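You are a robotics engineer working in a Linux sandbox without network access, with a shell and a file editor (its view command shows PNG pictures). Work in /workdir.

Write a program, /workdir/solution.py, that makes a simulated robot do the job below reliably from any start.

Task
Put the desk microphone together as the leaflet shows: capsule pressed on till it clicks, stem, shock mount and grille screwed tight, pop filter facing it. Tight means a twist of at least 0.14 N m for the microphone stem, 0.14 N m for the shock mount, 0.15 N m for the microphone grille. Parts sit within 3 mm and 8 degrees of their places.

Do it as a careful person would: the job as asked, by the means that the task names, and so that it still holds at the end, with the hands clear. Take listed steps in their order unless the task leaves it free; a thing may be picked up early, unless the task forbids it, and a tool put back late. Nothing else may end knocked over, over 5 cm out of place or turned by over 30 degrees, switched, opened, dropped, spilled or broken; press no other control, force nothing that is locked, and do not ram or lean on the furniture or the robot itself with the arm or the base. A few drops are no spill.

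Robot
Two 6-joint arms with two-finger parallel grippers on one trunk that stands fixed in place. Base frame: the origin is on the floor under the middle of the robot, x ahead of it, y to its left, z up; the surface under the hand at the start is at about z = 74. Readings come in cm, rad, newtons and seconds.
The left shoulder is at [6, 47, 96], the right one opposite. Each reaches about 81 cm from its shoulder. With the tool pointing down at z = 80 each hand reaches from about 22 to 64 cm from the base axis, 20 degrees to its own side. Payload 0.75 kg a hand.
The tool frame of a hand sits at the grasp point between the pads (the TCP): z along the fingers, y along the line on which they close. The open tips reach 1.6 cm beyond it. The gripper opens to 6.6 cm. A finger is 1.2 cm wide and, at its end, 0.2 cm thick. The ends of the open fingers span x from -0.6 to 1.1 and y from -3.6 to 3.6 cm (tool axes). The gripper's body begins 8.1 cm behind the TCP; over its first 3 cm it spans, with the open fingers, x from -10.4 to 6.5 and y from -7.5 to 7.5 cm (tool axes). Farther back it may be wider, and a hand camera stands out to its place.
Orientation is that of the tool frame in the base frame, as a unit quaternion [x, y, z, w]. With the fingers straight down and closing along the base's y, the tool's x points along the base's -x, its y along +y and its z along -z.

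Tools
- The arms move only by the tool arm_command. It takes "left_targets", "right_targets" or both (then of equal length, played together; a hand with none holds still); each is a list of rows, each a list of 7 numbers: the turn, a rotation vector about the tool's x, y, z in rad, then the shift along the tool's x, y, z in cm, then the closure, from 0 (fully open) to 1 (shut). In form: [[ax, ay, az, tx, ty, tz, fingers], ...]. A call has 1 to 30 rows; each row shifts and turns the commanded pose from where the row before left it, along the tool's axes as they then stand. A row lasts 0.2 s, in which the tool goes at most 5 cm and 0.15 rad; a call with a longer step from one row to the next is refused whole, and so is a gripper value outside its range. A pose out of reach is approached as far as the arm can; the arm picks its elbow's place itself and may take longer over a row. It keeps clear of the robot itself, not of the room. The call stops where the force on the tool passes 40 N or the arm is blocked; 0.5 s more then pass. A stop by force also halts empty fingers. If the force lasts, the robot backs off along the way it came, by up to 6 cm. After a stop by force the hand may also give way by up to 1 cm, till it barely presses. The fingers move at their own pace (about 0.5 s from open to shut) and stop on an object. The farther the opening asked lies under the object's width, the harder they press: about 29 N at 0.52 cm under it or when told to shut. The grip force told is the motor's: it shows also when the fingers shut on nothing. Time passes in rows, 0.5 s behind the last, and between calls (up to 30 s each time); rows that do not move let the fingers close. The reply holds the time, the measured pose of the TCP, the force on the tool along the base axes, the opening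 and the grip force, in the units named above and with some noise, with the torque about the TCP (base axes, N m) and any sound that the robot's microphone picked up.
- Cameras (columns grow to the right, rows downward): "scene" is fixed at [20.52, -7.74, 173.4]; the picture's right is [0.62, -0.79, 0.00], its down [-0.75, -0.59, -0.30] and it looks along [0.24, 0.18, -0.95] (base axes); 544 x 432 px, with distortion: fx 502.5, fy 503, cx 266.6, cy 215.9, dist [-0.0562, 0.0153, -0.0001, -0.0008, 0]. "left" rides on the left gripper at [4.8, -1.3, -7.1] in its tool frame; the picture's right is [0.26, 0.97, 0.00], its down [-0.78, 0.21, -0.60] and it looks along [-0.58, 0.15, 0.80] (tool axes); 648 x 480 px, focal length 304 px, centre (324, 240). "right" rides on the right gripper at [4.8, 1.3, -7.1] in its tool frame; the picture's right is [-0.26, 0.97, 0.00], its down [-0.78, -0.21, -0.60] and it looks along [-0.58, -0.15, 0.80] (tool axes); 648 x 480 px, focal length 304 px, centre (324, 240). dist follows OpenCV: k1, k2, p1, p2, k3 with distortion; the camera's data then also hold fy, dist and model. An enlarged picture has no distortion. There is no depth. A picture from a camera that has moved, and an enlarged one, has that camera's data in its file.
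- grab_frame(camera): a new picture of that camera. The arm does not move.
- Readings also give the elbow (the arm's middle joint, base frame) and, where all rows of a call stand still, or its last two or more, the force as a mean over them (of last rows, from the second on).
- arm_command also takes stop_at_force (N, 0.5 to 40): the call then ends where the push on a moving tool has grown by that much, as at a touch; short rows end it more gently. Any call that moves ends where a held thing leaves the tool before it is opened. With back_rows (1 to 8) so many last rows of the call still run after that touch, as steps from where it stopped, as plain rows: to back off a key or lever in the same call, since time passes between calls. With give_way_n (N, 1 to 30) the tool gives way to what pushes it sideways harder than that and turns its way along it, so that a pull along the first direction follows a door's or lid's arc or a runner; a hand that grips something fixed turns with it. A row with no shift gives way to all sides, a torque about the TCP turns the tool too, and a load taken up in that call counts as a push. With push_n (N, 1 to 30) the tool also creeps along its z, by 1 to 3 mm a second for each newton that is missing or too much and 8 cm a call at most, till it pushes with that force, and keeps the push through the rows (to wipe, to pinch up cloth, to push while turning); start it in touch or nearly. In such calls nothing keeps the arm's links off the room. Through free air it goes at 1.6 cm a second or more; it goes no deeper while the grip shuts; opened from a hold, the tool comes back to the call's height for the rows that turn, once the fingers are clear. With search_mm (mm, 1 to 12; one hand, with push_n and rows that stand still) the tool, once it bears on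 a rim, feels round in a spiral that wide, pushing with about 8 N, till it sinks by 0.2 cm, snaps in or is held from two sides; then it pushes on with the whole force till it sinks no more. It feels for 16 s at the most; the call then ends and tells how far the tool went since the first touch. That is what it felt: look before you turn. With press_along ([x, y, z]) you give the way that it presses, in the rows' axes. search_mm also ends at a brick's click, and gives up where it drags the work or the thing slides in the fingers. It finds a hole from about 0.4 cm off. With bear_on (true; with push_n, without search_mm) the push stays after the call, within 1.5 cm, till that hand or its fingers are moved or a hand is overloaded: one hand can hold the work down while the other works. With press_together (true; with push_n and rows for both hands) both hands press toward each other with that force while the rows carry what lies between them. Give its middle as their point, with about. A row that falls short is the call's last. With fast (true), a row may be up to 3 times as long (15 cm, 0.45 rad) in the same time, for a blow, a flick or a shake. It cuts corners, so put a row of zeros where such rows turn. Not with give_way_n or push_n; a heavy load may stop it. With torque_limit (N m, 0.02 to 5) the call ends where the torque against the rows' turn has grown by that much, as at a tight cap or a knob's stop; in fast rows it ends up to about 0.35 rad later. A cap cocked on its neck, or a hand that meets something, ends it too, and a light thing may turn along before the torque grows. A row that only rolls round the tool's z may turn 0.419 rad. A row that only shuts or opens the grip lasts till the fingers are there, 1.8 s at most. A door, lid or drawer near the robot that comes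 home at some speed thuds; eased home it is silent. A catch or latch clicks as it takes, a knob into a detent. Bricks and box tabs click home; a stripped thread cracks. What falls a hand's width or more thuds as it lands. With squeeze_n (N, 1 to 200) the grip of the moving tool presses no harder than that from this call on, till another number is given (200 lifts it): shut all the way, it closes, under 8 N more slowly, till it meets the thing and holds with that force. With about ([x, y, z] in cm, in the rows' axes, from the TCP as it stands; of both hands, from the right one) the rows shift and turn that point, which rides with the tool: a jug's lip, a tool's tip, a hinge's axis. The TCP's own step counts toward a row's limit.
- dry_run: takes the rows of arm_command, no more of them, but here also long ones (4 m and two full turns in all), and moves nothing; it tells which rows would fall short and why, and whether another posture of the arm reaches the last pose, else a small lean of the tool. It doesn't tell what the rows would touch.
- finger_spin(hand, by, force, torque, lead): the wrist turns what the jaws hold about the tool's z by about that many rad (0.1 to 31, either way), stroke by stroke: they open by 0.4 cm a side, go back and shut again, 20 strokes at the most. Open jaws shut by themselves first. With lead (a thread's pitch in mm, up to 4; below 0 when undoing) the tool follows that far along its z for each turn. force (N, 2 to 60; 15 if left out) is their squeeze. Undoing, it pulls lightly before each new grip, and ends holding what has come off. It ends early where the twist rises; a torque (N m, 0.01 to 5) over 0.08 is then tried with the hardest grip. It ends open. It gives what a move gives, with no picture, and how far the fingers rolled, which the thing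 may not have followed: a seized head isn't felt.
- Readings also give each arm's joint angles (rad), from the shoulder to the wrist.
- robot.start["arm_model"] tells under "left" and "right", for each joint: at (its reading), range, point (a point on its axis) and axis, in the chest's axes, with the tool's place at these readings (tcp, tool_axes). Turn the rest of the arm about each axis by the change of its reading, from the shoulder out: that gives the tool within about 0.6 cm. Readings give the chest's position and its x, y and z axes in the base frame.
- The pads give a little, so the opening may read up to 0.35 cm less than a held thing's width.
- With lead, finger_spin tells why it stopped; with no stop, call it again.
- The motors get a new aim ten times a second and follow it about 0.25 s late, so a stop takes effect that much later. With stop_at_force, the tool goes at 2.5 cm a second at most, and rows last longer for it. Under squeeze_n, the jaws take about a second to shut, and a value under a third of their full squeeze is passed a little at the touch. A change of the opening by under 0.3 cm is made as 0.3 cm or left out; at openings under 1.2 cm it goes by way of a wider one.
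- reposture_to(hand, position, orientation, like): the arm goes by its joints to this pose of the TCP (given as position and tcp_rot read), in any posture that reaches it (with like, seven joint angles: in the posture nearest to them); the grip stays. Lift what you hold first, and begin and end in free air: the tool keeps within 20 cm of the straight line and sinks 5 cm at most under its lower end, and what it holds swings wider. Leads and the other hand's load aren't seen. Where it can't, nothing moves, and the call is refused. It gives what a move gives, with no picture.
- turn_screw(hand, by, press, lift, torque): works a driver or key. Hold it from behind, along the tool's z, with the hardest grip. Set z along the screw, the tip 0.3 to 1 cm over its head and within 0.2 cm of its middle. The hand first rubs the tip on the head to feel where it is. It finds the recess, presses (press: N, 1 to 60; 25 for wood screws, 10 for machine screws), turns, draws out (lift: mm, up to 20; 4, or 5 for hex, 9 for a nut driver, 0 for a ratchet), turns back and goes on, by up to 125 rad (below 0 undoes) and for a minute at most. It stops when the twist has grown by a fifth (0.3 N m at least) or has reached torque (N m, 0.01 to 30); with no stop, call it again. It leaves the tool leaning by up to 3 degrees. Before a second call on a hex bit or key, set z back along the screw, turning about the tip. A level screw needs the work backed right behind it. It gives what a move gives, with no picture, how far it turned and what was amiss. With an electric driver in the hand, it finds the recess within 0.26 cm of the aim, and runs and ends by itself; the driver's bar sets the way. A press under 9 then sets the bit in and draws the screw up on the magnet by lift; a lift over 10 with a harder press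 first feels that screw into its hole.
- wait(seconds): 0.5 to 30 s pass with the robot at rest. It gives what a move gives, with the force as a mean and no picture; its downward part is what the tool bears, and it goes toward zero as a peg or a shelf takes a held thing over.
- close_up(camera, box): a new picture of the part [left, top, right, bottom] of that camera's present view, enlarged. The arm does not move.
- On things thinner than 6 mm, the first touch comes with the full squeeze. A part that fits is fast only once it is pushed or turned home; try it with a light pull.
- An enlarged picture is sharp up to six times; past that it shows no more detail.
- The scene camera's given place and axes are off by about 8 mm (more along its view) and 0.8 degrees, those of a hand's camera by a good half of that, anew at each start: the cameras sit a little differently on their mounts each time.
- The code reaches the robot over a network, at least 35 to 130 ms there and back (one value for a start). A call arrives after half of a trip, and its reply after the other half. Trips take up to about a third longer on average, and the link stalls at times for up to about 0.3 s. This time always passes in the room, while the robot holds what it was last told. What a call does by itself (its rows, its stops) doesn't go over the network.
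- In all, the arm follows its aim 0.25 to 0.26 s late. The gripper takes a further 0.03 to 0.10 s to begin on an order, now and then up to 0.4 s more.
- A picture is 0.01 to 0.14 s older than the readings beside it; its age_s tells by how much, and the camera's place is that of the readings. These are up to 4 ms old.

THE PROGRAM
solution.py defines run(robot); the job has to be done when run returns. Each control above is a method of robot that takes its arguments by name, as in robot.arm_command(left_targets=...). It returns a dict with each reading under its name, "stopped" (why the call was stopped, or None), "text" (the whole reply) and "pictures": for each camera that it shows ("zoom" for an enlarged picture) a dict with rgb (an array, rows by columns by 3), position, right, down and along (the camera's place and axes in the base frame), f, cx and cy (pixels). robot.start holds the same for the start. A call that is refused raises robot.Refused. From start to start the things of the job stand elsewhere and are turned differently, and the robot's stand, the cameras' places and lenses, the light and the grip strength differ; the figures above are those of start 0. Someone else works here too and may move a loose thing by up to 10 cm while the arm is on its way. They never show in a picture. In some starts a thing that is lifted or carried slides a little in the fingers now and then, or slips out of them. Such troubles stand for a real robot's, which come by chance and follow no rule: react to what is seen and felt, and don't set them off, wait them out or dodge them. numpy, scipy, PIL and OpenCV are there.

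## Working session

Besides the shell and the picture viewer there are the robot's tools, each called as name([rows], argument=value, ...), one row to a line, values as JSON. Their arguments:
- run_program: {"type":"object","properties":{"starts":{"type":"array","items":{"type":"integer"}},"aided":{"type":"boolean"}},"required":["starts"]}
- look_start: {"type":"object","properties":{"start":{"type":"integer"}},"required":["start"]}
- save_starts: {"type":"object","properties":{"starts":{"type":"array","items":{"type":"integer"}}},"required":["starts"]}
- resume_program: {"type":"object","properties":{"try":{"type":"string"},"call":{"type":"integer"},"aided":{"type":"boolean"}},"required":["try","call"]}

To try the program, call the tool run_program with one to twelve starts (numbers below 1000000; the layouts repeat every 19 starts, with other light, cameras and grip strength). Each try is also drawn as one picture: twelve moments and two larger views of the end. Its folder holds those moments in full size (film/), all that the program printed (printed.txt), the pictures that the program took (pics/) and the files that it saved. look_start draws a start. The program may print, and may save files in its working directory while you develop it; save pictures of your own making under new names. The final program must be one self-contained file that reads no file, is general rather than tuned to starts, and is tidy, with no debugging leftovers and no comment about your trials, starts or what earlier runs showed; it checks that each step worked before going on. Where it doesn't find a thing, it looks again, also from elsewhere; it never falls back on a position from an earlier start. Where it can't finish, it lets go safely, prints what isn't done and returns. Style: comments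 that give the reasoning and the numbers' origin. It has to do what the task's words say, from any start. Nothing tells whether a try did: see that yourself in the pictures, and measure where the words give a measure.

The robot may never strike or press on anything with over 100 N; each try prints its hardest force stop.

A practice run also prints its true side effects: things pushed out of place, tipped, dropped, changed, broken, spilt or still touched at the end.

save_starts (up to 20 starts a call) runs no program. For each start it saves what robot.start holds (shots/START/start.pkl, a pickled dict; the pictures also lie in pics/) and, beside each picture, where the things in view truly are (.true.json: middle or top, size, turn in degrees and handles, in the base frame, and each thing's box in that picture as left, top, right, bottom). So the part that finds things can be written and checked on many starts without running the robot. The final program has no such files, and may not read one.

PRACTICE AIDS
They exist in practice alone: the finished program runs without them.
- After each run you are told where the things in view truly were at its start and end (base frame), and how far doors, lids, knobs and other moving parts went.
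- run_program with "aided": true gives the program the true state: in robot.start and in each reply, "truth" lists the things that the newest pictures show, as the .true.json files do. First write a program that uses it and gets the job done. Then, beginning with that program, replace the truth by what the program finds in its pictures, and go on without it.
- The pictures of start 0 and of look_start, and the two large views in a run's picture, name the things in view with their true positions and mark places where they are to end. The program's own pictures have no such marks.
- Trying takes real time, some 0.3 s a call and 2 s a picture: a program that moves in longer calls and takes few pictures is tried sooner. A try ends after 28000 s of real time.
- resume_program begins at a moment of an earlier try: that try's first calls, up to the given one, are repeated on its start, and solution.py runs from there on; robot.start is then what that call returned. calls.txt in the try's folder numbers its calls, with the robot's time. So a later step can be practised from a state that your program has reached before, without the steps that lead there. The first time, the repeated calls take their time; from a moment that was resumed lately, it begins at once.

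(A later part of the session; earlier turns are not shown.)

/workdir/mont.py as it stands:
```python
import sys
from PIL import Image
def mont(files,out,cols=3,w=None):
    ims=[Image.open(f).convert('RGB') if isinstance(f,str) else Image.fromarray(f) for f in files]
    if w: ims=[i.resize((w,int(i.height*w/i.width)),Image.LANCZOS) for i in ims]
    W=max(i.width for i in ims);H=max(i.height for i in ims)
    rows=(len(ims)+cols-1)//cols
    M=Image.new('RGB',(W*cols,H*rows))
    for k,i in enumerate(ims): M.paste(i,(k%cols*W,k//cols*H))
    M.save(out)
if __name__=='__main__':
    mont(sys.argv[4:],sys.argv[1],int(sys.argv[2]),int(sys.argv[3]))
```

run_program(starts=[0])

```text
start 0: the program crashed; ended at 37 s after 46 calls; force stops 0; side effects: none; picture: runs/003_start0/film.png
truly, at the start (base frame, cm): microphone base middle [60.4, 10.2, 75.6], turned -82.0 degrees; microphone body middle [46.9, 16.9, 78.6], turned 103.0 degrees; foam windshield middle [41.1, -3.4, 76.8], turned -8.0 degrees; pop filter post middle [50.5, -8.5, 81.0], turned -59.0 degrees; pop filter middle [54.9, -15.7, 80.2], turned -59.0 degrees; microphone stem middle [42.7, 6.9, 75.2], turned -72.0 degrees; shock mount middle [29.6, 16.3, 76.2], turned -41.0 degrees; microphone capsule middle [48.3, 22.2, 74.9], turned 168.0 degrees; microphone grille middle [59.7, 28.1, 76.2], turned -130.0 degrees; red sign letter middle [42.5, 36.0, 77.6], turned -98.0 degrees; pink sign letter middle [43.0, 45.5, 77.6], turned -75.0 degrees; purple sign letter middle [42.5, 55.0, 77.6], turned -102.0 degrees; green sign letter middle [63.5, 40.0, 77.6], turned 105.0 degrees; sign rail middle [53.0, 55.0, 75.5], turned -90.0 degrees; peg board middle [53.1, -12.7, 75.2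], turned -59.0 degrees; grey sign letter middle [63.0, 50.0, 77.6], turned -85.0 degrees
truly, at the end (base frame, cm): microphone base middle [60.4, 10.2, 75.6], turned -82.0 degrees; microphone body middle [46.9, 16.9, 78.6], turned 103.0 degrees; foam windshield middle [41.1, -3.4, 76.8], turned -8.0 degrees; pop filter post middle [50.5, -8.5, 81.0], turned -59.0 degrees; pop filter middle [54.9, -15.7, 80.2], turned -59.0 degrees; microphone stem middle [42.7, 6.9, 75.2], turned -72.0 degrees; shock mount middle [29.6, 16.3, 76.2], turned -41.0 degrees; microphone capsule middle [48.3, 22.2, 74.9], turned 168.0 degrees; microphone grille middle [59.7, 28.1, 76.2], turned -130.0 degrees; red sign letter middle [42.5, 36.0, 77.6], turned -98.0 degrees; peg board middle [53.1, -12.7, 75.2], turned -59.0 degrees; pink sign letter middle [43.0, 45.5, 77.6], turned -75.0 degrees; green sign letter middle [63.5, 40.0, 77.6], turned 105.0 degrees; microphone leaflet middle [80.4, 3.0, 87.3], turned -90.0 degrees; grey sign letter middle [63.0, 50.0, 77.6], turned -85.0 degrees; purple sign letter middle [42.5, 55.0, 77.6], turned -102.0 degrees
] None [] 10.7
z-.1 30.9 [36.07, 26.99, 93.24] [ 0.7  0.9 -0.1] [-0.9, 0.8, -1.4] [-0.08, -0.03, -0.02] None [] 10.9
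turn+shift 31.8 [28.48, 27.33, 93.49] [  0.7   1.  -15.9] [1.3, -1.4, 1.0] [0.07, 0.03, 0.01] None [] 11.2
turn back 32.9 [28.35, 27.36, 93.49] [ 0.7  0.8 -0.5] [0.7, -2.2, -1.1] [-0.01, -0.06, 0.01] None [] 11.8
out 34.2 [43.98, 27.42, 93.51] [0.3 0.7 0.1] [-2.3, 1.3, -0.2] [0.0, -0.01, -0.01] None [] 12.2
right 35.4 [43.96, 15.36, 93.38] [ 0.6  0.7 -0.5] [-2.4, 2.7, 0.4] [-0.03, -0.03, -0.03] None [] 12.6
wait 36.9 [44.04, 15.31, 93.4] [ 0.5  0.6 -0.5] [-3.1, 2.1, -0.9] [-0.07, -0.06, 0.03] None [] 13.0
time: 36.9
left_position: [44.04, 15.31, 93.4]
left_tcp_rot: [0.004, 1.0, 0.004, -0.005]
left_force: [-3.1, 2.1, -0.9]
left_mean force: [-2.83, 2.15, -0.57]
left_wrist_torque: [-0.07, -0.06, 0.03]
left_finger_gap: 6.6
left_gripper_force: 0.1
left_joint angles: [0.695, 0.531, 0.0, 1.225, 0.0, 1.4, 0.688]
left_elbow: [21.6, 33.99, 118.89]
right_position: [27.69, -8.1, 106.42]
right_tcp_rot: [-0.003, 1.0, -0.008, -0.004]
right_force: [0.2, -0.6, -0.2]
right_mean force: [-0.1, -0.03, 0.08]
right_wrist_torque: [0.03, 0.01, 0.02]
right_finger_gap: 6.6
right_gripper_force: 0.0
right_joint angles: [1.063, 0.321, 0.0, 1.122, 0.0, 1.716, 1.058]
right_elbow: [13.4, -33.8, 122.61]
chest position: [-0.01, -0.02, 96.0]
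chest axes: [[1.0, 0.0, 0.0], [0.0, 1.0, 0.0], [0.0, 0.0, 1.0]]
{'stopped': None, 'text': 'left hand would fall short: row 1 (row 1: the arm is stretched; short by 10.0 cm and 0.0 rad; no clear posture reaches the last pose from here)', 'left hand would fall short': 'row 1 (row 1: the arm is stretched; short by 10.0 cm and 0.0 rad; no clear posture reaches the last pose from here)', 'pictures': {}}
Traceback (most recent call last):
  File "solution.py", line 30, in run
    r=robot.grab_frame(camera='left'); show(r,'frame'); print(r['text'])
                                       ~~~~^^^^^^^^^^^
  File "solution.py", line 6, in show
    print(tag, r['time'], r['left_position'], np.round(np.degrees((Rot.from_quat(r['left_tcp_rot'])*Rot.from_quat([0,1,0,0]).inv()).as_rotvec()),1), r['left_force'], r['left_wrist_torque'], r['stopped'], list(r.get('pictures',{})), round(time.time()-t0,1))
               ~^^^^^^^^
KeyError: 'time'
```

```bash
cd /workdir; d=$(ls -d runs/* | tail -1); cat $d/printed.txt | grep -v "^right_\|^chest"; ls $d/pics
```

```text
/workdir/runs/003_start0 ['Refused', 'start']
start 0.0 [36.25, 26.8, 99.5] [ 0.5  0.7 -0.2] [0.7, 1.2, -0.3] [0.01, 0.01, 0.01] None ['scene', 'right', 'left'] 0.0
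down6 1.2 [36.27, 26.79, 94.07] [ 0.1  0.1 -0.2] [1.0, 0.0, 0.6] [0.04, 0.05, 0.01] None [] 0.4
time: 1.2
left_position: [36.27, 26.79, 94.07]
left_tcp_rot: [0.002, 1.0, 0.001, -0.001]
left_force: [1.0, 0.0, 0.6]
left_wrist_torque: [0.04, 0.05, 0.01]
left_finger_gap: 6.6
left_gripper_force: 0.0
left_joint angles: [0.59, 0.091, 0.0, 1.866, 0.0, 1.189, 0.585]
left_elbow: [13.2, 42.19, 125.31]
left joints allow a turn about the tool's z of: [3.491, -2.443]
still 2.3 [36.26, 26.78, 94.0] [ 0.1  0.1 -0.2] [0.3, 0.3, 1.6] [0.0, 0.06, -0.05] None [] 0.7
still 3.5 [36.24, 26.79, 93.97] [ 0.1  0.1 -0.2] [0.3, 0.1, 1.7] [0.05, 0.06, 0.04] None [] 1.0
x+.1 4.2 [36.24, 26.79, 93.96] [ 0.1  0.2 -0.2] [0.4, -0.8, 1.4] [0.05, 0.07, 0.01] None [] 1.3
x+.1 5.0 [36.16, 26.77, 93.93] [ 0.2  0.2 -0.1] [-0.1, -0.7, 0.9] [0.05, 0.04, 0.03] None [] 1.5
x+.1 5.8 [36.04, 26.76, 93.78] [ 0.3  0.3 -0.1] [1.4, -0.1, 0.9] [-0.01, 0.06, 0.03] None [] 2.0
x+.1 6.5 [35.95, 26.75, 93.73] [ 0.3  0.3 -0.1] [0.4, -0.1, 0.9] [0.04, 0.05, -0.01] None [] 2.2
x+.1 7.3 [35.89, 26.82, 93.63] [ 0.3  0.5 -0.1] [2.0, -0.4, 0.2] [0.03, 0.04, 0.0] None [] 2.5
x+.1 8.1 [35.82, 26.76, 93.6] [ 0.3  0.6 -0.1] [2.0, -1.1, -0.2] [0.05, 0.02, 0.03] None [] 2.7
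x-.1 8.8 [35.8, 26.77, 93.57] [ 0.5  0.6 -0.1] [1.7, -1.7, 0.2] [0.04, 0.09, 0.02] None [] 2.9
x-.1 9.6 [35.79, 26.78, 93.56] [ 0.5  0.6 -0.1] [0.6, 0.1, 0.6] [0.01, 0.08, -0.01] None [] 3.2
x-.1 10.3 [35.79, 26.78, 93.56] [ 0.5  0.6 -0.1] [1.0, -0.1, -0.2] [0.03, 0.07, -0.03] None [] 3.4
x-.1 11.1 [35.81, 26.8, 93.56] [ 0.5  0.6 -0.1] [-0.4, 1.8, 0.8] [-0.01, 0.04, -0.01] None [] 3.9
x-.1 11.8 [35.83, 26.8, 93.57] [ 0.5  0.6 -0.1] [-1.5, 0.2, -0.1] [-0.05, 0.02, 0.01] None [] 4.2
x-.1 12.6 [35.88, 26.87, 93.52] [ 0.5  0.6 -0.1] [-2.3, 1.0, -0.2] [0.01, 0.0, 0.04] None [] 4.4
y+.1 13.4 [35.89, 26.86, 93.53] [ 0.5  0.6 -0.1] [-2.1, 1.2, 0.3] [-0.02, -0.02, 0.03] None [] 4.7
y+.1 14.1 [35.97, 26.99, 93.54] [0.3 0.6 0. ] [-1.5, 0.8, 0.3] [0.03, 0.04, 0.04] None [] 4.9
y+.1 14.9 [36.1, 27.13, 93.56] [ 0.3  0.6 -0.1] [-0.2, 0.5, -0.2] [-0.01, 0.07, 0.02] None [] 5.2
y+.1 15.7 [36.11, 27.14, 93.55] [ 0.3  0.6 -0.1] [0.7, -0.1, -0.1] [0.02, 0.05, 0.04] None [] 5.4
y+.1 16.4 [36.18, 27.23, 93.54] [ 0.3  0.6 -0.1] [0.3, -0.7, 1.2] [0.02, 0.05, 0.01] None [] 5.9
y+.1 17.2 [36.18, 27.26, 93.53] [ 0.3  0.6 -0.1] [0.2, -0.9, 0.5] [0.01, 0.08, 0.06] None [] 6.1
y-.1 17.9 [36.18, 27.26, 93.53] [ 0.3  0.6 -0.1] [1.7, -0.5, 0.2] [0.03, 0.04, 0.02] None [] 6.3
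y-.1 18.7 [36.18, 27.26, 93.52] [ 0.3  0.6 -0.1] [-0.5, 0.6, -0.3] [0.03, 0.04, 0.02] None [] 6.6
y-.1 19.4 [36.17, 27.25, 93.52] [ 0.3  0.6 -0.1] [-0.2, -0.1, -0.5] [0.04, 0.06, 0.05] None [] 6.8
y-.1 20.2 [36.14, 27.2, 93.53] [ 0.3  0.6 -0.2] [-0.4, 0.1, -0.2] [-0.01, 0.06, -0.02] None [] 7.1
y-.1 21.0 [36.1, 27.13, 93.51] [ 0.5  0.6 -0.1] [-1.1, 1.0, -0.7] [-0.01, -0.03, 0.04] None [] 7.3
y-.1 21.7 [36.05, 27.04, 93.52] [ 0.5  0.6 -0.1] [-1.1, 2.2, -0.2] [-0.01, -0.02, 0.03] None [] 7.8
z+.1 22.5 [36.05, 27.03, 93.47] [ 0.5  0.6 -0.1] [-2.3, 1.9, -0.8] [0.03, 0.02, -0.01] None [] 8.1
z+.1 23.2 [36.07, 27.0, 93.37] [ 0.5  0.7 -0.2] [-1.3, 1.4, 0.7] [0.03, 0.06, -0.07] None [] 8.3
z+.1 24.0 [36.1, 26.98, 93.32] [ 0.5  0.6 -0.2] [-1.9, 1.2, 0.0] [0.02, 0.07, -0.01] None [] 8.5
z+.1 24.8 [36.15, 26.94, 93.34] [ 0.3  0.5 -0.2] [-0.8, 0.6, 0.4] [0.01, 0.03, -0.03] None [] 8.8
z+.1 25.5 [36.2, 26.91, 93.29] [ 0.3  0.3 -0.2] [-1.3, 0.4, 2.1] [0.03, 0.09, 0.02] None [] 9.0
z+.1 26.3 [36.24, 26.84, 93.21] [ 0.3  0.3 -0.1] [-1.0, 0.3, 0.7] [0.0, 0.1, -0.02] None [] 9.3
z-.1 27.1 [36.24, 26.84, 93.2] [ 0.3  0.3 -0.1] [-0.2, 0.9, 0.6] [-0.01, 0.0, -0.02] None [] 9.7
z-.1 27.8 [36.24, 26.85, 93.2] [ 0.3  0.3 -0.1] [0.6, 0.2, 0.6] [-0.03, -0.02, -0.03] None [] 10.0
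z-.1 28.6 [36.23, 26.85, 93.2] [ 0.3  0.3 -0.1] [-0.2, 0.7, -0.8] [-0.03, -0.04, -0.01] None [] 10.2
z-.1 29.3 [36.19, 26.87, 93.2] [ 0.3  0.5 -0.1] [-0.3, -0.2, 0.1] [-0.04, -0.06, 0.0] None [] 10.4
z-.1 30.1 [36.11, 26.97, 93.23] [ 0.6  0.8 -0.1] [-0.2, 0.7, -1.0] [-0.04, -0.05, 0.0] None [] 10.7
z-.1 30.9 [36.07, 26.99, 93.24] [ 0.7  0.9 -0.1] [-0.9, 0.8, -1.4] [-0.08, -0.03, -0.02] None [] 10.9
turn+shift 31.8 [28.48, 27.33, 93.49] [  0.7   1.  -15.9] [1.3, -1.4, 1.0] [0.07, 0.03, 0.01] None [] 11.2
turn back 32.9 [28.35, 27.36, 93.49] [ 0.7  0.8 -0.5] [0.7, -2.2, -1.1] [-0.01, -0.06, 0.01] None [] 11.8
out 34.2 [43.98, 27.42, 93.51] [0.3 0.7 0.1] [-2.3, 1.3, -0.2] [0.0, -0.01, -0.01] None [] 12.2
right 35.4 [43.96, 15.36, 93.38] [ 0.6  0.7 -0.5] [-2.4, 2.7, 0.4] [-0.03, -0.03, -0.03] None [] 12.6
wait 36.9 [44.04, 15.31, 93.4] [ 0.5  0.6 -0.5] [-3.1, 2.1, -0.9] [-0.07, -0.06, 0.03] None [] 13.0
time: 36.9
left_position: [44.04, 15.31, 93.4]
left_tcp_rot: [0.004, 1.0, 0.004, -0.005]
left_force: [-3.1, 2.1, -0.9]
left_mean force: [-2.83, 2.15, -0.57]
left_wrist_torque: [-0.07, -0.06, 0.03]
left_finger_gap: 6.6
left_gripper_force: 0.1
left_joint angles: [0.695, 0.531, 0.0, 1.225, 0.0, 1.4, 0.688]
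left_elbow: [21.6, 33.99, 118.89]
{'stopped': None, 'text': 'left hand would fall short: row 1 (row 1: the arm is stretched; short by 10.0 cm and 0.0 rad; no clear posture reaches the last pose from here)', 'left hand would fall short': 'row 1 (row 1: the arm is stretched; short by 10.0 cm and 0.0 rad; no clear posture reaches the last pose from here)', 'pictures': {}}
Traceback (most recent call last):
  File "solution.py", line 30, in run
    r=robot.grab_frame(camera='left'); show(r,'frame'); print(r['text'])
                                       ~~~~^^^^^^^^^^^
  File "solution.py", line 6, in show
    print(tag, r['time'], r['left_position'], np.round(np.degrees((Rot.from_quat(r['left_tcp_rot'])*Rot.from_quat([0,1,0,0]).inv()).as_rotvec()),1), r['left_force'], r['left_wrist_torque'], r['stopped'], list(r.get('pictures',{})), round(time.time()-t0,1))
               ~^^^^^^^^
KeyError: 'time'
000_left.json
000_left.png
000_right.json
000_right.png
000_scene.json
000_scene.png
053_left.json
053_left.png
```

```bash
cd /workdir; mkdir -p dev; cat > dev/base0.py <<'E'
import numpy as np, time, pickle, cv2
from scipy.spatial.transform import Rotation as Rot
DOWN=np.diag([-1.,1,-1])
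def rot(v): return Rot.from_rotvec(np.asarray(v,float)).as_matrix()
def rv(R): return Rot.from_matrix(R).as_rotvec()
def orient(yaw=0,tilt=0,toward=None):
    "yaw: heading of -x tool axis; tilt: fingers lean toward heading `toward`"
    yaw=np.radians(yaw); t=np.radians(tilt); a=yaw if toward is None else np.radians(toward)
    return rot(np.array([np.sin(a),-np.cos(a),0])*t)@rot([0,0,yaw])@DOWN
class Dev:
    def __init__(s,robot):
        s.robot=robot; s.r=dict(robot.start); s.grip={h:(0. if s.r[h+'_finger_gap']>6.4 else 1.) for h in('left','right')}; s.shots=[]; s.t0=time.time()
    def take(s,r):
        s.r.update(r); s.last=r; return r
    def p(s,h): return np.array(s.r[h+'_position'],float)
    def R(s,h): return Rot.from_quat(s.r[h+'_tcp_rot']).as_matrix()
    def rows(s,h,p,R,step=4.,n=1):
        p0,R0=s.p(h),s.R(h)
        d=np.asarray(p,float)-p0; w=np.zeros(3) if R is None else rv(R0.T@R)
        n=max(n,int(np.ceil(max(np.linalg.norm(d)/step,np.linalg.norm(w)/0.14))))
        return [[*(w/n),*((R0@rot(w*k/n)).T@d/n),s.grip[h]] for k in range(n)]
    def cmd(s,h,rows,**kw):
        for i in range(0,len(rows),30):
            r=s.take(s.robot.arm_command(**{h+'_targets':[[float(x) for x in q] for q in rows[i:i+30]]},**kw))
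            if r['stopped']: print('STOPPED',r['stopped']); break
        return r
    def go(s,h,p,R=None,step=4.,tol=None,n=1,**kw):
        r=s.cmd(h,s.rows(h,p,R,step,n),**kw)
        if tol:
            for k in range(8):
                if np.linalg.norm(s.p(h)-p)<tol: break
                r=s.cmd(h,s.rows(h,p,R,step))
        return r
    def fingers(s,h,g,**kw):
        s.grip[h]=g; return s.cmd(h,[[0,0,0,0,0,0,g]],**kw)
    def shot(s,cam,box=None,tag=''):
        r=s.robot.grab_frame(camera=cam) if box is None else s.robot.close_up(camera=cam,box=[int(round(b)) for b in box])
        pic=r['pictures'][cam if box is None else 'zoom']
        if 'truth' in r: s.r['truth']=r['truth']
        s.shots.append(dict(tag=tag,cam=cam,box=box,pic=pic,truth=r.get('truth'),read={k:v for k,v in s.r.items() if k not in('pictures','truth','text')}))
        return pic
    def save(s): pickle.dump(s.shots,open('shots.pkl','wb'))
    def thing(s,n):
        for t in s.r['truth']:
            if n in t['name'] and not(n=='filter' and 'post' in t['name']): return t
    def show(s,h,tag=''):
        r=s.last
        ex={k:v for k,v in r.items() if not k.startswith(('left_','right_','chest','left joints','right joints')) and k not in('text','pictures','truth','time','arm_model') and v is not None}
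        print(f"{tag:14s} t={s.r['time']:.1f} p={np.round(s.p(h),2)} tilt={np.round(np.degrees(rv(s.R(h)@DOWN.T)),1)} F={s.r[h+'_force']} T={s.r[h+'_wrist_torque']} gap={s.r[h+'_finger_gap']} g={s.r[h+'_gripper_force']}",ex)
def project(pic,P):
    P=np.asarray(P,float)-np.asarray(pic['position']); z=P@pic['along']; x=P@pic['right']/z; y=P@pic['down']/z
    if 'dist' in pic:
        k1,k2,p1,p2,k3=pic['dist']; r2=x*x+y*y; g=1+r2*(k1+r2*(k2+r2*k3))
        x,y=x*g+2*p1*x*y+p2*(r2+2*x*x), y*g+p1*(r2+2*y*y)+2*p2*x*y
    return np.stack([pic['f']*x+pic['cx'],pic.get('fy',pic['f'])*y+pic['cy']],-1)
E
cat dev/base0.py > solution.py; cat >> solution.py <<'E'
def run(robot):
    d=Dev(robot)
    T={t['name']:t for t in robot.start['truth']}
    d.go('left',[25,50,110],orient(0)); d.go('right',[25,-50,110],orient(0))
    sc=d.shot('scene')
    for t in d.r['truth']:
        if any(k in t['name'] for k in('micro','foam','pop','shock')) and 'box' in t and 'leaf' not in t['name']:
            b=t['box']; c=[(b[0]+b[2])/2,(b[1]+b[3])/2]; w=max(45,(b[2]-b[0])*.55,(b[3]-b[1])*.7)
            d.shot('scene',[c[0]-w,c[1]-w*.8,c[0]+w,c[1]+w*.8],t['name'])
    d.save()
E
```

```text
(no output)
```

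run_program(starts=[2,8], aided=true)

```text
start 2: the program ran to its end; ended at 5 s after 3 calls; force stops 0; side effects: none; picture: runs/004_start2/film.png
truly, at the start (base frame, cm): microphone base middle [56.8, -1.0, 75.6], turned 101.0 degrees; microphone body middle [41.8, 1.7, 78.6], turned 81.0 degrees; foam windshield middle [43.0, -13.6, 76.8], turned -68.0 degrees; pop filter post middle [57.6, -13.6, 81.0], turned -86.0 degrees; pop filter middle [58.1, -22.1, 80.2], turned -86.0 degrees; microphone stem middle [51.7, 9.2, 75.2], turned 1.0 degrees; shock mount middle [57.2, 16.3, 76.2], turned 77.0 degrees; microphone capsule middle [44.0, 12.7, 74.9], turned 103.0 degrees; microphone grille middle [33.1, 13.1, 76.2], turned 176.0 degrees; red sign letter middle [42.5, 26.0, 77.6], turned -98.0 degrees; peg board middle [57.9, -18.6, 75.2], turned -86.0 degrees; pink sign letter middle [43.0, 35.5, 77.6], turned -75.0 degrees; purple sign letter middle [42.5, 45.0, 77.6], turned -102.0 degrees
truly, at the end (base frame, cm): microphone base middle [56.8, -1.0, 75.6], turned 101.0 degrees; microphone body middle [41.8, 1.7, 78.6], turned 81.0 degrees; foam windshield middle [43.0, -13.6, 76.8], turned -68.0 degrees; pop filter post middle [57.6, -13.6, 81.0], turned -86.0 degrees; pop filter middle [58.1, -22.1, 80.2], turned -86.0 degrees; microphone stem middle [51.7, 9.2, 75.2], turned 1.0 degrees; shock mount middle [57.2, 16.3, 76.2], turned 77.0 degrees; microphone capsule middle [44.0, 12.7, 74.9], turned 103.0 degrees; microphone grille middle [33.1, 13.1, 76.2], turned 176.0 degrees; orange sign letter middle [43.0, 54.5, 77.6], turned 80.0 degrees; purple sign letter middle [42.5, 45.0, 77.6], turned -102.0 degrees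; pink sign letter middle [43.0, 35.5, 77.6], turned -75.0 degrees; blue sign letter middle [42.5, 64.0, 77.6], turned -80.0 degrees; wooden grip middle [48.0, -66.0, 77.7], turned -90.0 degrees; red sign letter middle [42.5, 26.0, 77.6], turned -98.0 degrees; sign rail middle [53.0, 45.0, 75.5], turned -90.0 degrees

start 8: the program ran to its end; ended at 4 s after 3 calls; force stops 0; side effects: none; picture: runs/004_start8/film.png
truly, at the start (base frame, cm): microphone base middle [59.7, 5.0, 75.6], turned 93.0 degrees; microphone body middle [65.4, -10.7, 78.6], turned 140.0 degrees; foam windshield middle [36.9, 10.3, 76.8], turned 161.0 degrees; pop filter post middle [55.0, -9.5, 81.0], turned -102.0 degrees; pop filter middle [53.2, -17.9, 80.2], turned -102.0 degrees; microphone stem middle [30.6, 22.2, 75.2], turned -166.0 degrees; shock mount middle [38.8, 21.4, 76.2], turned -73.0 degrees; microphone capsule middle [48.0, 20.4, 74.9], turned 83.0 degrees; microphone grille middle [59.9, 20.8, 76.2], turned -119.0 degrees; wooden grip middle [48.0, -56.0, 77.7], turned -90.0 degrees; red sign letter middle [42.5, 36.0, 77.6], turned -98.0 degrees; pink sign letter middle [43.0, 45.5, 77.6], turned -75.0 degrees
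truly, at the end (base frame, cm): microphone base middle [59.7, 5.0, 75.6], turned 93.0 degrees; microphone body middle [65.4, -10.7, 78.6], turned 140.0 degrees; foam windshield middle [36.9, 10.3, 76.8], turned 161.0 degrees; pop filter post middle [55.0, -9.5, 81.0], turned -102.0 degrees; pop filter middle [53.2, -17.9, 80.2], turned -102.0 degrees; microphone stem middle [30.6, 22.2, 75.2], turned -166.0 degrees; shock mount middle [38.8, 21.4, 76.2], turned -73.0 degrees; microphone capsule middle [48.0, 20.4, 74.9], turned 83.0 degrees; microphone grille middle [59.9, 20.8, 76.2], turned -119.0 degrees; pink sign letter middle [43.0, 45.5, 77.6], turned -75.0 degrees; purple sign letter middle [42.5, 55.0, 77.6], turned -102.0 degrees; wooden grip middle [48.0, -56.0, 77.7], turned -90.0 degrees; red sign letter middle [42.5, 36.0, 77.6], turned -98.0 degrees; orange sign letter middle [43.0, 64.5, 77.6], turned 80.0 degrees; sign rail middle [53.0, 55.0, 75.5], turned -90.0 degrees
```

```bash
cd /workdir; ls runs; python3 mont.py tmp/a.png 3 0 runs/*_start2/pics/*zoom.png
```

```text
002_start0
003_start0
004_start2
004_start8Traceback (most recent call last):
  File "/workdir/mont.py", line 12, in <module>
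    mont(sys.argv[4:],sys.argv[1],int(sys.argv[2]),int(sys.argv[3]))
    ~~~~^^^^^^^^^^^^^^^^^^^^^^^^^^^^^^^^^^^^^^^^^^^^^^^^^^^^^^^^^^^^
  File "/workdir/mont.py", line 4, in mont
    ims=[Image.open(f).convert('RGB') if isinstance(f,str) else Image.fromarray(f) for f in files]
         ~~~~~~~~~~^^^
    fp = builtins.open(filename, "rb")
FileNotFoundError: [Errno 2] No such file or directory: 'runs/*_start2/pics/*zoom.png'
```

View /workdir/tmp/a.png

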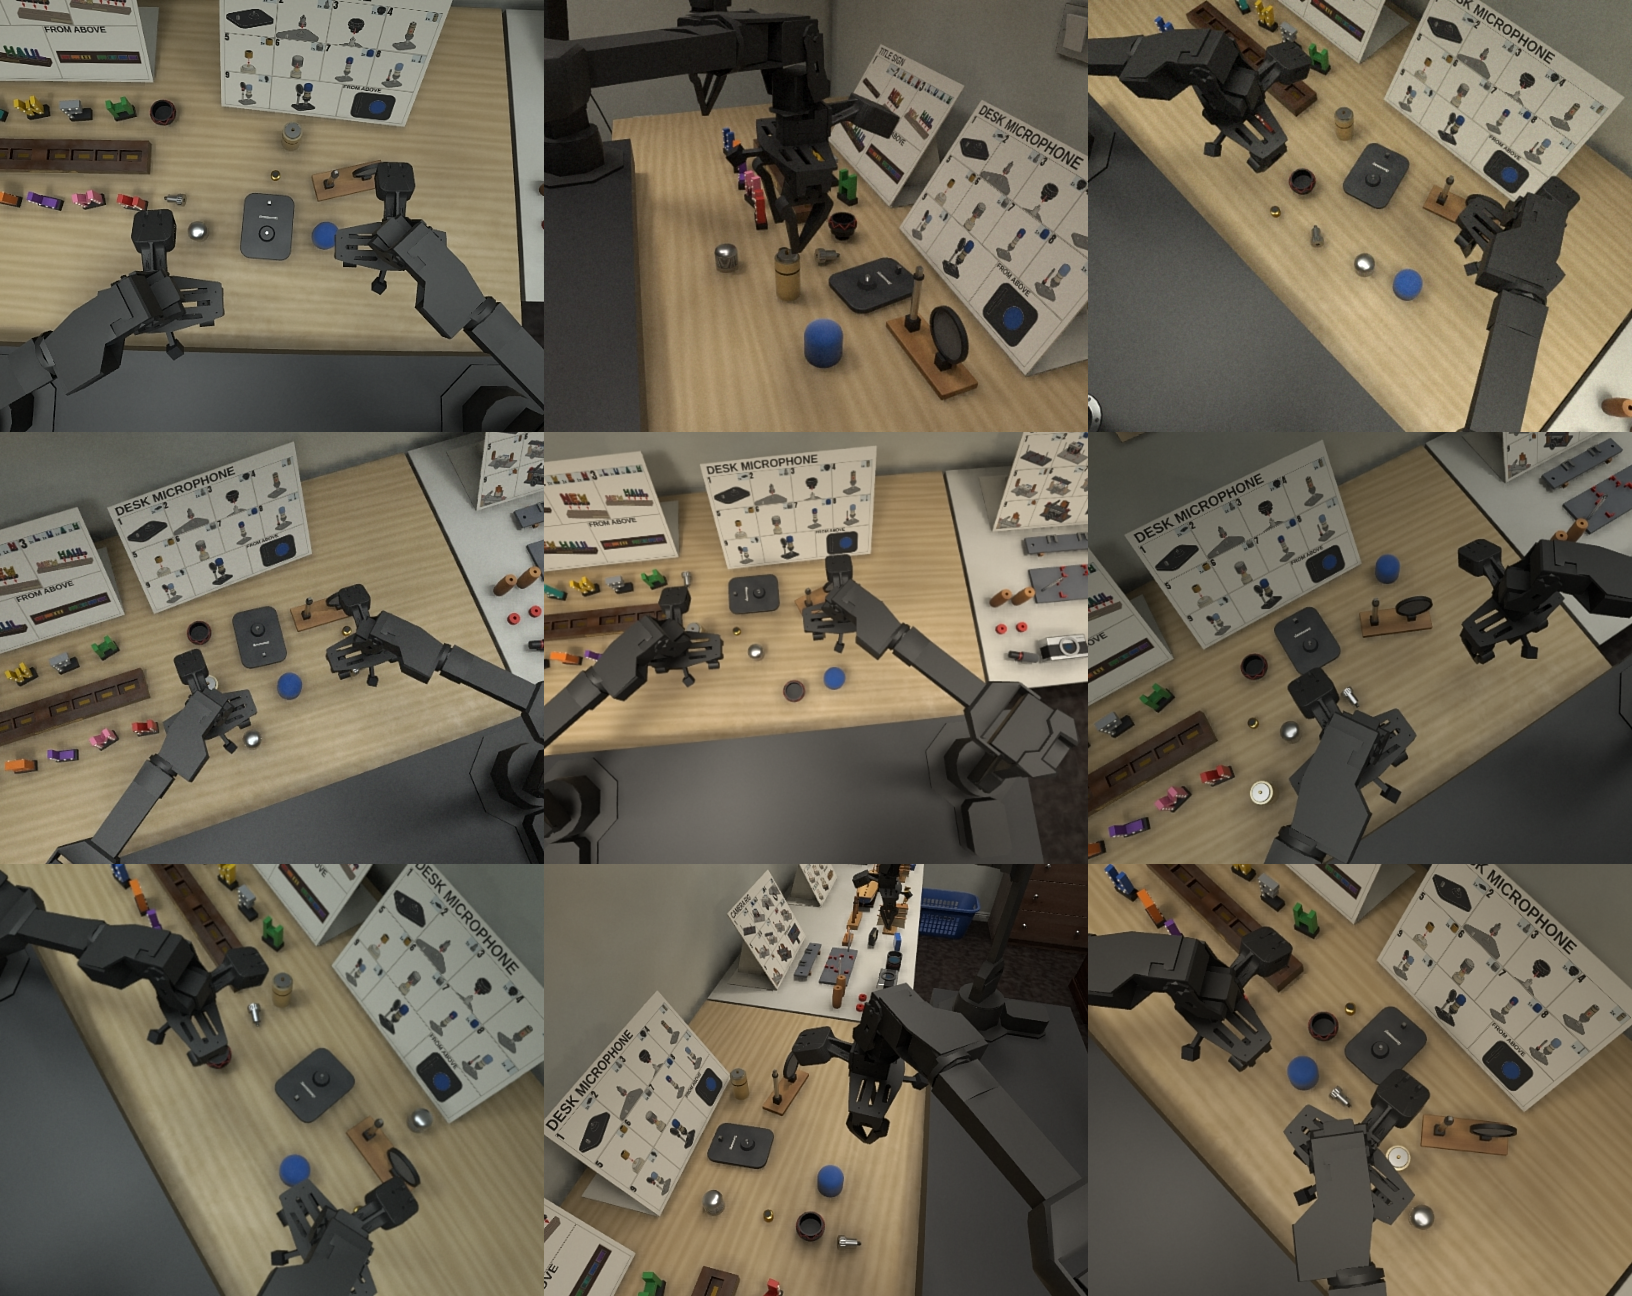

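```bash
cd /workdir; cat dev/base0.py > solution.py; cat >> solution.py <<'E'
def run(robot):
    d=Dev(robot)
    d.go('left',[25,50,110],orient(0)); d.go('right',[25,-50,110],orient(0))
    sc=d.shot('scene')
    for t in list(d.r['truth']):
        if any(k in t['name'] for k in('micro','foam','pop','shock')) and 'leaf' not in t['name']:
            c=project(sc,t['centre']); w=48
            d.shot('scene',np.clip([c[0]-w,c[1]-w*.8,c[0]+w,c[1]+w*.8],0,[544,432,544,432]),t['name'])
    d.save()
E
```

```text
(no output)
```

run_program(starts=[2], aided=true)

```text
start 2: the program ran to its end; ended at 6 s after 12 calls; force stops 0; side effects: none; picture: runs/005_start2/film.png
truly, at the start (base frame, cm): microphone base middle [56.8, -1.0, 75.6], turned 101.0 degrees; microphone body middle [41.8, 1.7, 78.6], turned 81.0 degrees; foam windshield middle [43.0, -13.6, 76.8], turned -68.0 degrees; pop filter post middle [57.6, -13.6, 81.0], turned -86.0 degrees; pop filter middle [58.1, -22.1, 80.2], turned -86.0 degrees; microphone stem middle [51.7, 9.2, 75.2], turned 1.0 degrees; shock mount middle [57.2, 16.3, 76.2], turned 77.0 degrees; microphone capsule middle [44.0, 12.7, 74.9], turned 103.0 degrees; microphone grille middle [33.1, 13.1, 76.2], turned 176.0 degrees; red sign letter middle [42.5, 26.0, 77.6], turned -98.0 degrees; peg board middle [57.9, -18.6, 75.2], turned -86.0 degrees; pink sign letter middle [43.0, 35.5, 77.6], turned -75.0 degrees; purple sign letter middle [42.5, 45.0, 77.6], turned -102.0 degrees
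truly, at the end (base frame, cm): microphone base middle [56.8, -1.0, 75.6], turned 101.0 degrees; microphone body middle [41.8, 1.7, 78.6], turned 81.0 degrees; foam windshield middle [43.0, -13.6, 76.8], turned -68.0 degrees; pop filter post middle [57.6, -13.6, 81.0], turned -86.0 degrees; pop filter middle [58.1, -22.1, 80.2], turned -86.0 degrees; microphone stem middle [51.7, 9.2, 75.2], turned 1.0 degrees; shock mount middle [57.2, 16.3, 76.2], turned 77.0 degrees; microphone capsule middle [44.0, 12.7, 74.9], turned 103.0 degrees; microphone grille middle [33.1, 13.1, 76.2], turned 176.0 degrees; orange sign letter middle [43.0, 54.5, 77.6], turned 80.0 degrees; purple sign letter middle [42.5, 45.0, 77.6], turned -102.0 degrees; pink sign letter middle [43.0, 35.5, 77.6], turned -75.0 degrees; blue sign letter middle [42.5, 64.0, 77.6], turned -80.0 degrees; wooden grip middle [48.0, -66.0, 77.7], turned -90.0 degrees; red sign letter middle [42.5, 26.0, 77.6], turned -98.0 degrees; sign rail middle [53.0, 45.0, 75.5], turned -90.0 degrees
```

```bash
cd /workdir; ls runs; python3 mont.py tmp/a.png 3 0 runs/005_start2/pics/*zoom.png
```

```text
002_start0
003_start0
004_start2
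004_start8
005_start2
```

View /workdir/tmp/a.png

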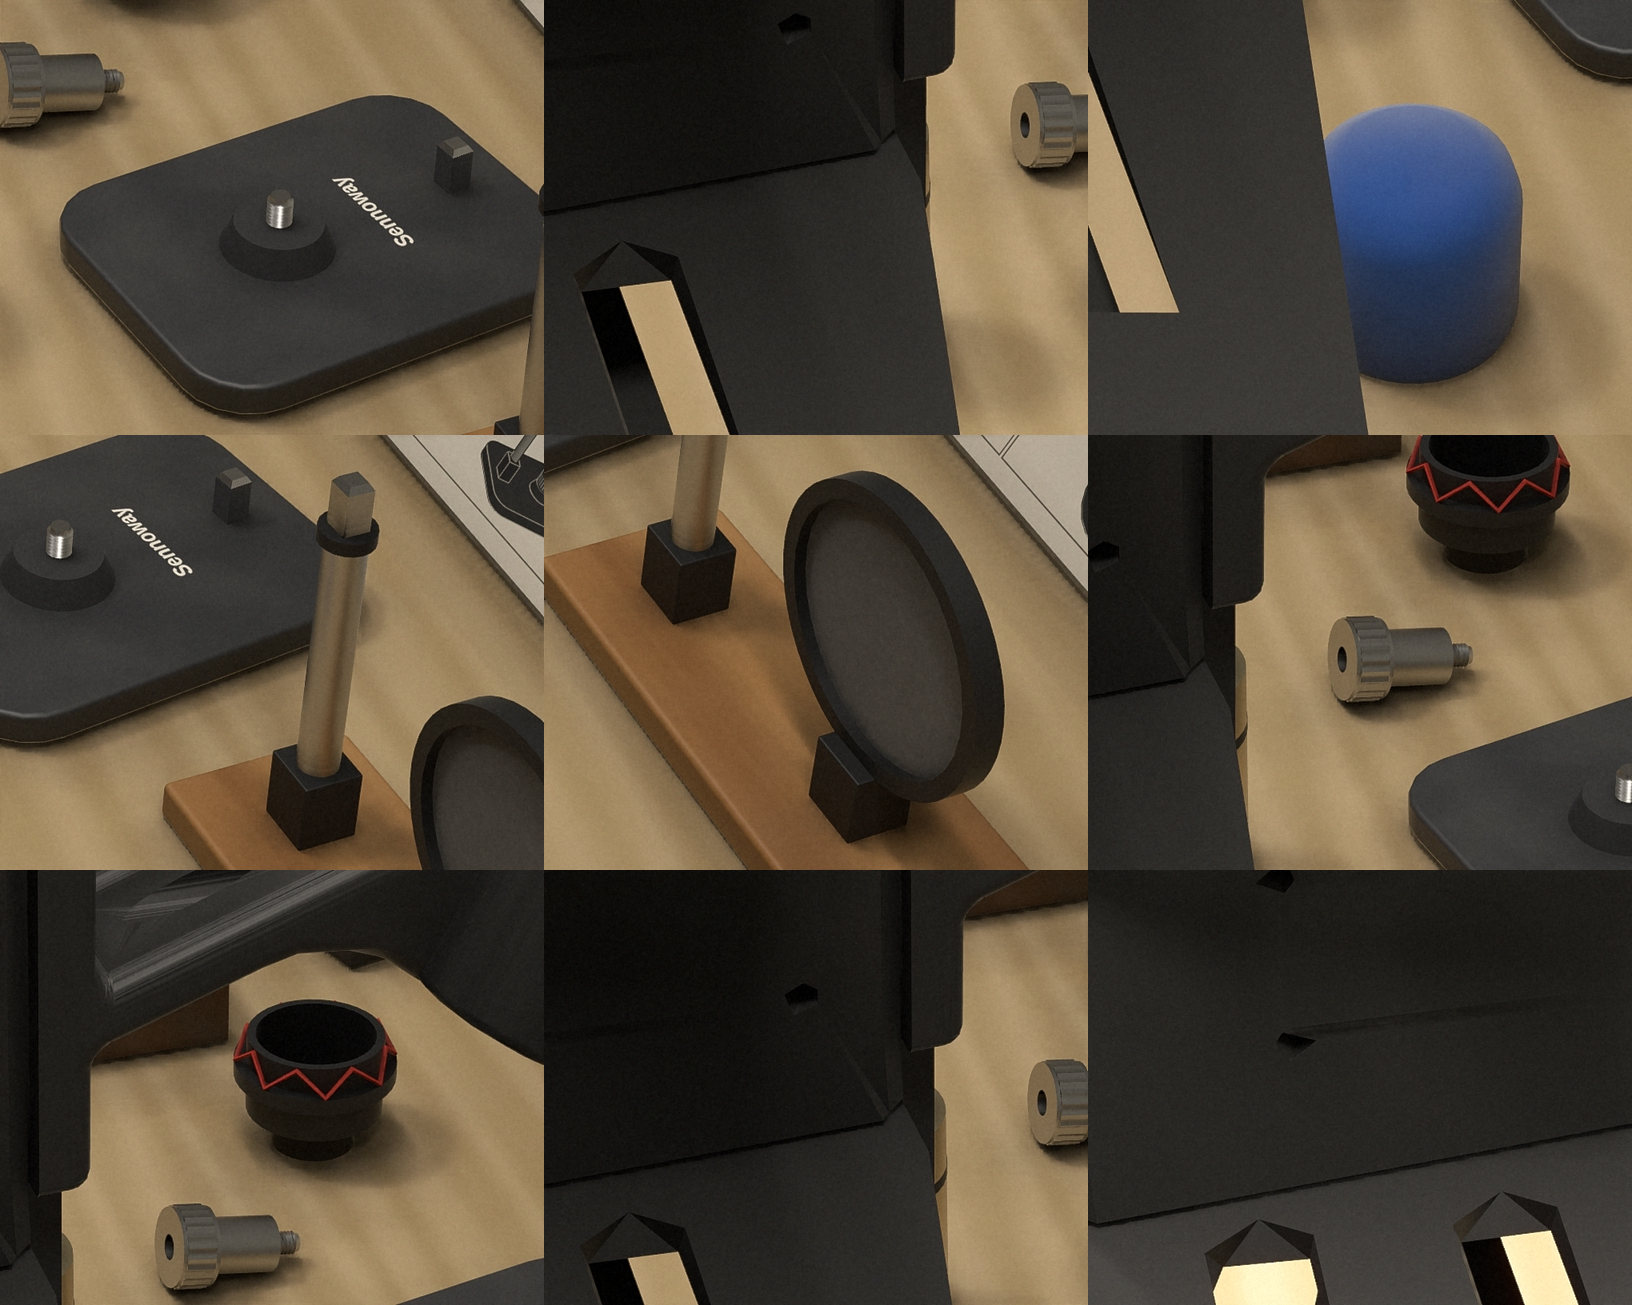

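```bash
cd /workdir; cat dev/base0.py > solution.py; cat >> solution.py <<'E'
SH={'left':np.array([6,47,96.]),'right':np.array([6,-47,96.])}
def run(robot):
    d=Dev(robot); rng=np.random.default_rng(1)
    B=np.array(d.thing('base')['centre'])
    park={'left':[25,45,110],'right':[25,-45,110]}
    for h in park: d.go(h,park[h],orient(0))
    d.shot('scene')
    for h in park:
        s=1 if h=='left' else -1
        head=np.degrees(np.arctan2(*(B-SH[h])[1::-1]))
        n=0
        while n<22:
            yaw=head+rng.uniform(-70,70); tilt=rng.choice([0,0,15,30]); R=orient(yaw,tilt)
            cam=np.array([4.8,-1.3*s,-7.1]); al=np.array([-.58,.15*s,.8])+np.array([rng.uniform(-.1,.5),0,0]); al/=np.linalg.norm(al)
            p=B-R@al*rng.uniform(18,32)-R@cam
            w=p-20*R[:,2]
            if p[2]<89 or np.linalg.norm(w-SH[h])>59 or p[0]<22: continue
            d.go(h,p,R); d.cmd(h,[[0,0,0,0,0,0,0]]); d.shot(h); n+=1
        d.go(h,d.p(h)+[0,0,3],None); d.go(h,park[h],orient(0))
    d.save()
E
```

```text
(no output)
```

run_program(starts=[1,17], aided=true)

```text
start 1: the program ran to its end; ended at 125 s after 139 calls; force stops 0; side effects: none; picture: runs/006_start1/film.png
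truly, at the start (base frame, cm): microphone base middle [43.3, -2.9, 75.6], turned 86.0 degrees; microphone body middle [62.6, -7.8, 78.6], turned 104.0 degrees; foam windshield middle [41.4, -15.4, 76.8], turned -94.0 degrees; pop filter post middle [52.8, -16.1, 81.0], turned -76.0 degrees; pop filter middle [54.8, -24.3, 80.2], turned -76.0 degrees; microphone stem middle [48.9, 17.6, 75.2], turned 83.0 degrees; shock mount middle [67.9, 20.7, 76.2], turned -75.0 degrees; microphone capsule middle [54.7, -4.5, 74.9], turned -64.0 degrees; microphone grille middle [41.7, 11.9, 76.2], turned -143.0 degrees; peg board middle [54.0, -20.9, 75.2], turned -76.0 degrees; red sign letter middle [47.5, 26.0, 77.6], turned -98.0 degrees
truly, at the end (base frame, cm): microphone base middle [43.3, -2.9, 75.6], turned 86.0 degrees; microphone body middle [62.6, -7.8, 78.6], turned 104.0 degrees; foam windshield middle [41.4, -15.4, 76.8], turned -94.0 degrees; pop filter post middle [52.8, -16.1, 81.0], turned -76.0 degrees; pop filter middle [54.8, -24.3, 80.2], turned -76.0 degrees; microphone stem middle [48.9, 17.6, 75.2], turned 83.0 degrees; shock mount middle [67.9, 20.7, 76.2], turned -75.0 degrees; microphone capsule middle [54.7, -4.5, 74.9], turned -64.0 degrees; microphone grille middle [41.7, 11.9, 76.2], turned -143.0 degrees; purple sign letter middle [47.5, 45.0, 77.6], turned -102.0 degrees; pink sign letter middle [48.0, 35.5, 77.6], turned -75.0 degrees; orange sign letter middle [48.0, 54.5, 77.6], turned 80.0 degrees; red sign letter middle [47.5, 26.0, 77.6], turned -98.0 degrees

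start 17: the program ran to its end; ended at 134 s after 139 calls; force stops 0; side effects: none; picture: runs/006_start17/film.png
truly, at the start (base frame, cm): microphone base middle [49.2, 0.1, 75.6], turned 84.0 degrees; microphone body middle [61.3, 12.8, 78.6], turned 47.0 degrees; foam windshield middle [36.4, -21.1, 76.8], turned 99.0 degrees; pop filter post middle [58.5, -12.7, 81.0], turned -89.0 degrees; pop filter middle [58.6, -21.2, 80.2], turned -89.0 degrees; microphone stem middle [35.5, 4.4, 75.2], turned -38.0 degrees; shock mount middle [46.8, 13.0, 76.2], turned 70.0 degrees; microphone capsule middle [31.3, -5.2, 74.9], turned 13.0 degrees; microphone grille middle [41.3, -12.7, 76.2], turned -53.0 degrees; red sign letter middle [42.5, 31.0, 77.6], turned -98.0 degrees; peg board middle [58.5, -17.7, 75.2], turned -89.0 degrees; pink sign letter middle [43.0, 40.5, 77.6], turned -75.0 degrees
truly, at the end (base frame, cm): microphone base middle [49.2, 0.1, 75.6], turned 84.0 degrees; microphone body middle [61.3, 12.8, 78.6], turned 47.0 degrees; foam windshield middle [36.4, -21.1, 76.8], turned 99.0 degrees; pop filter post middle [58.5, -12.7, 81.0], turned -89.0 degrees; pop filter middle [58.6, -21.2, 80.2], turned -89.0 degrees; microphone stem middle [35.5, 4.4, 75.2], turned -38.0 degrees; shock mount middle [46.8, 13.0, 76.2], turned 70.0 degrees; microphone capsule middle [31.3, -5.2, 74.9], turned 13.0 degrees; microphone grille middle [41.3, -12.7, 76.2], turned -53.0 degrees; pink sign letter middle [43.0, 40.5, 77.6], turned -75.0 degrees; purple sign letter middle [42.5, 50.0, 77.6], turned -102.0 degrees; orange sign letter middle [43.0, 59.5, 77.6], turned 80.0 degrees; red sign letter middle [42.5, 31.0, 77.6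], turned -98.0 degrees; wooden grip middle [48.0, -61.0, 77.7], turned -90.0 degrees; blue sign letter middle [42.5, 69.0, 77.6], turned -80.0 degrees
```

```bash
cd /workdir; ls runs; cat runs/006*/printed.txt; python3 mont.py tmp/a.png 4 400 $(ls runs/006_start1/pics/*left.png | sed -n 2,7p) $(ls runs/006_start1/pics/*right.png | sed -n 2,7p)
```

```text
002_start0
003_start0
004_start2
004_start8
005_start2
006_start1
006_start17
```

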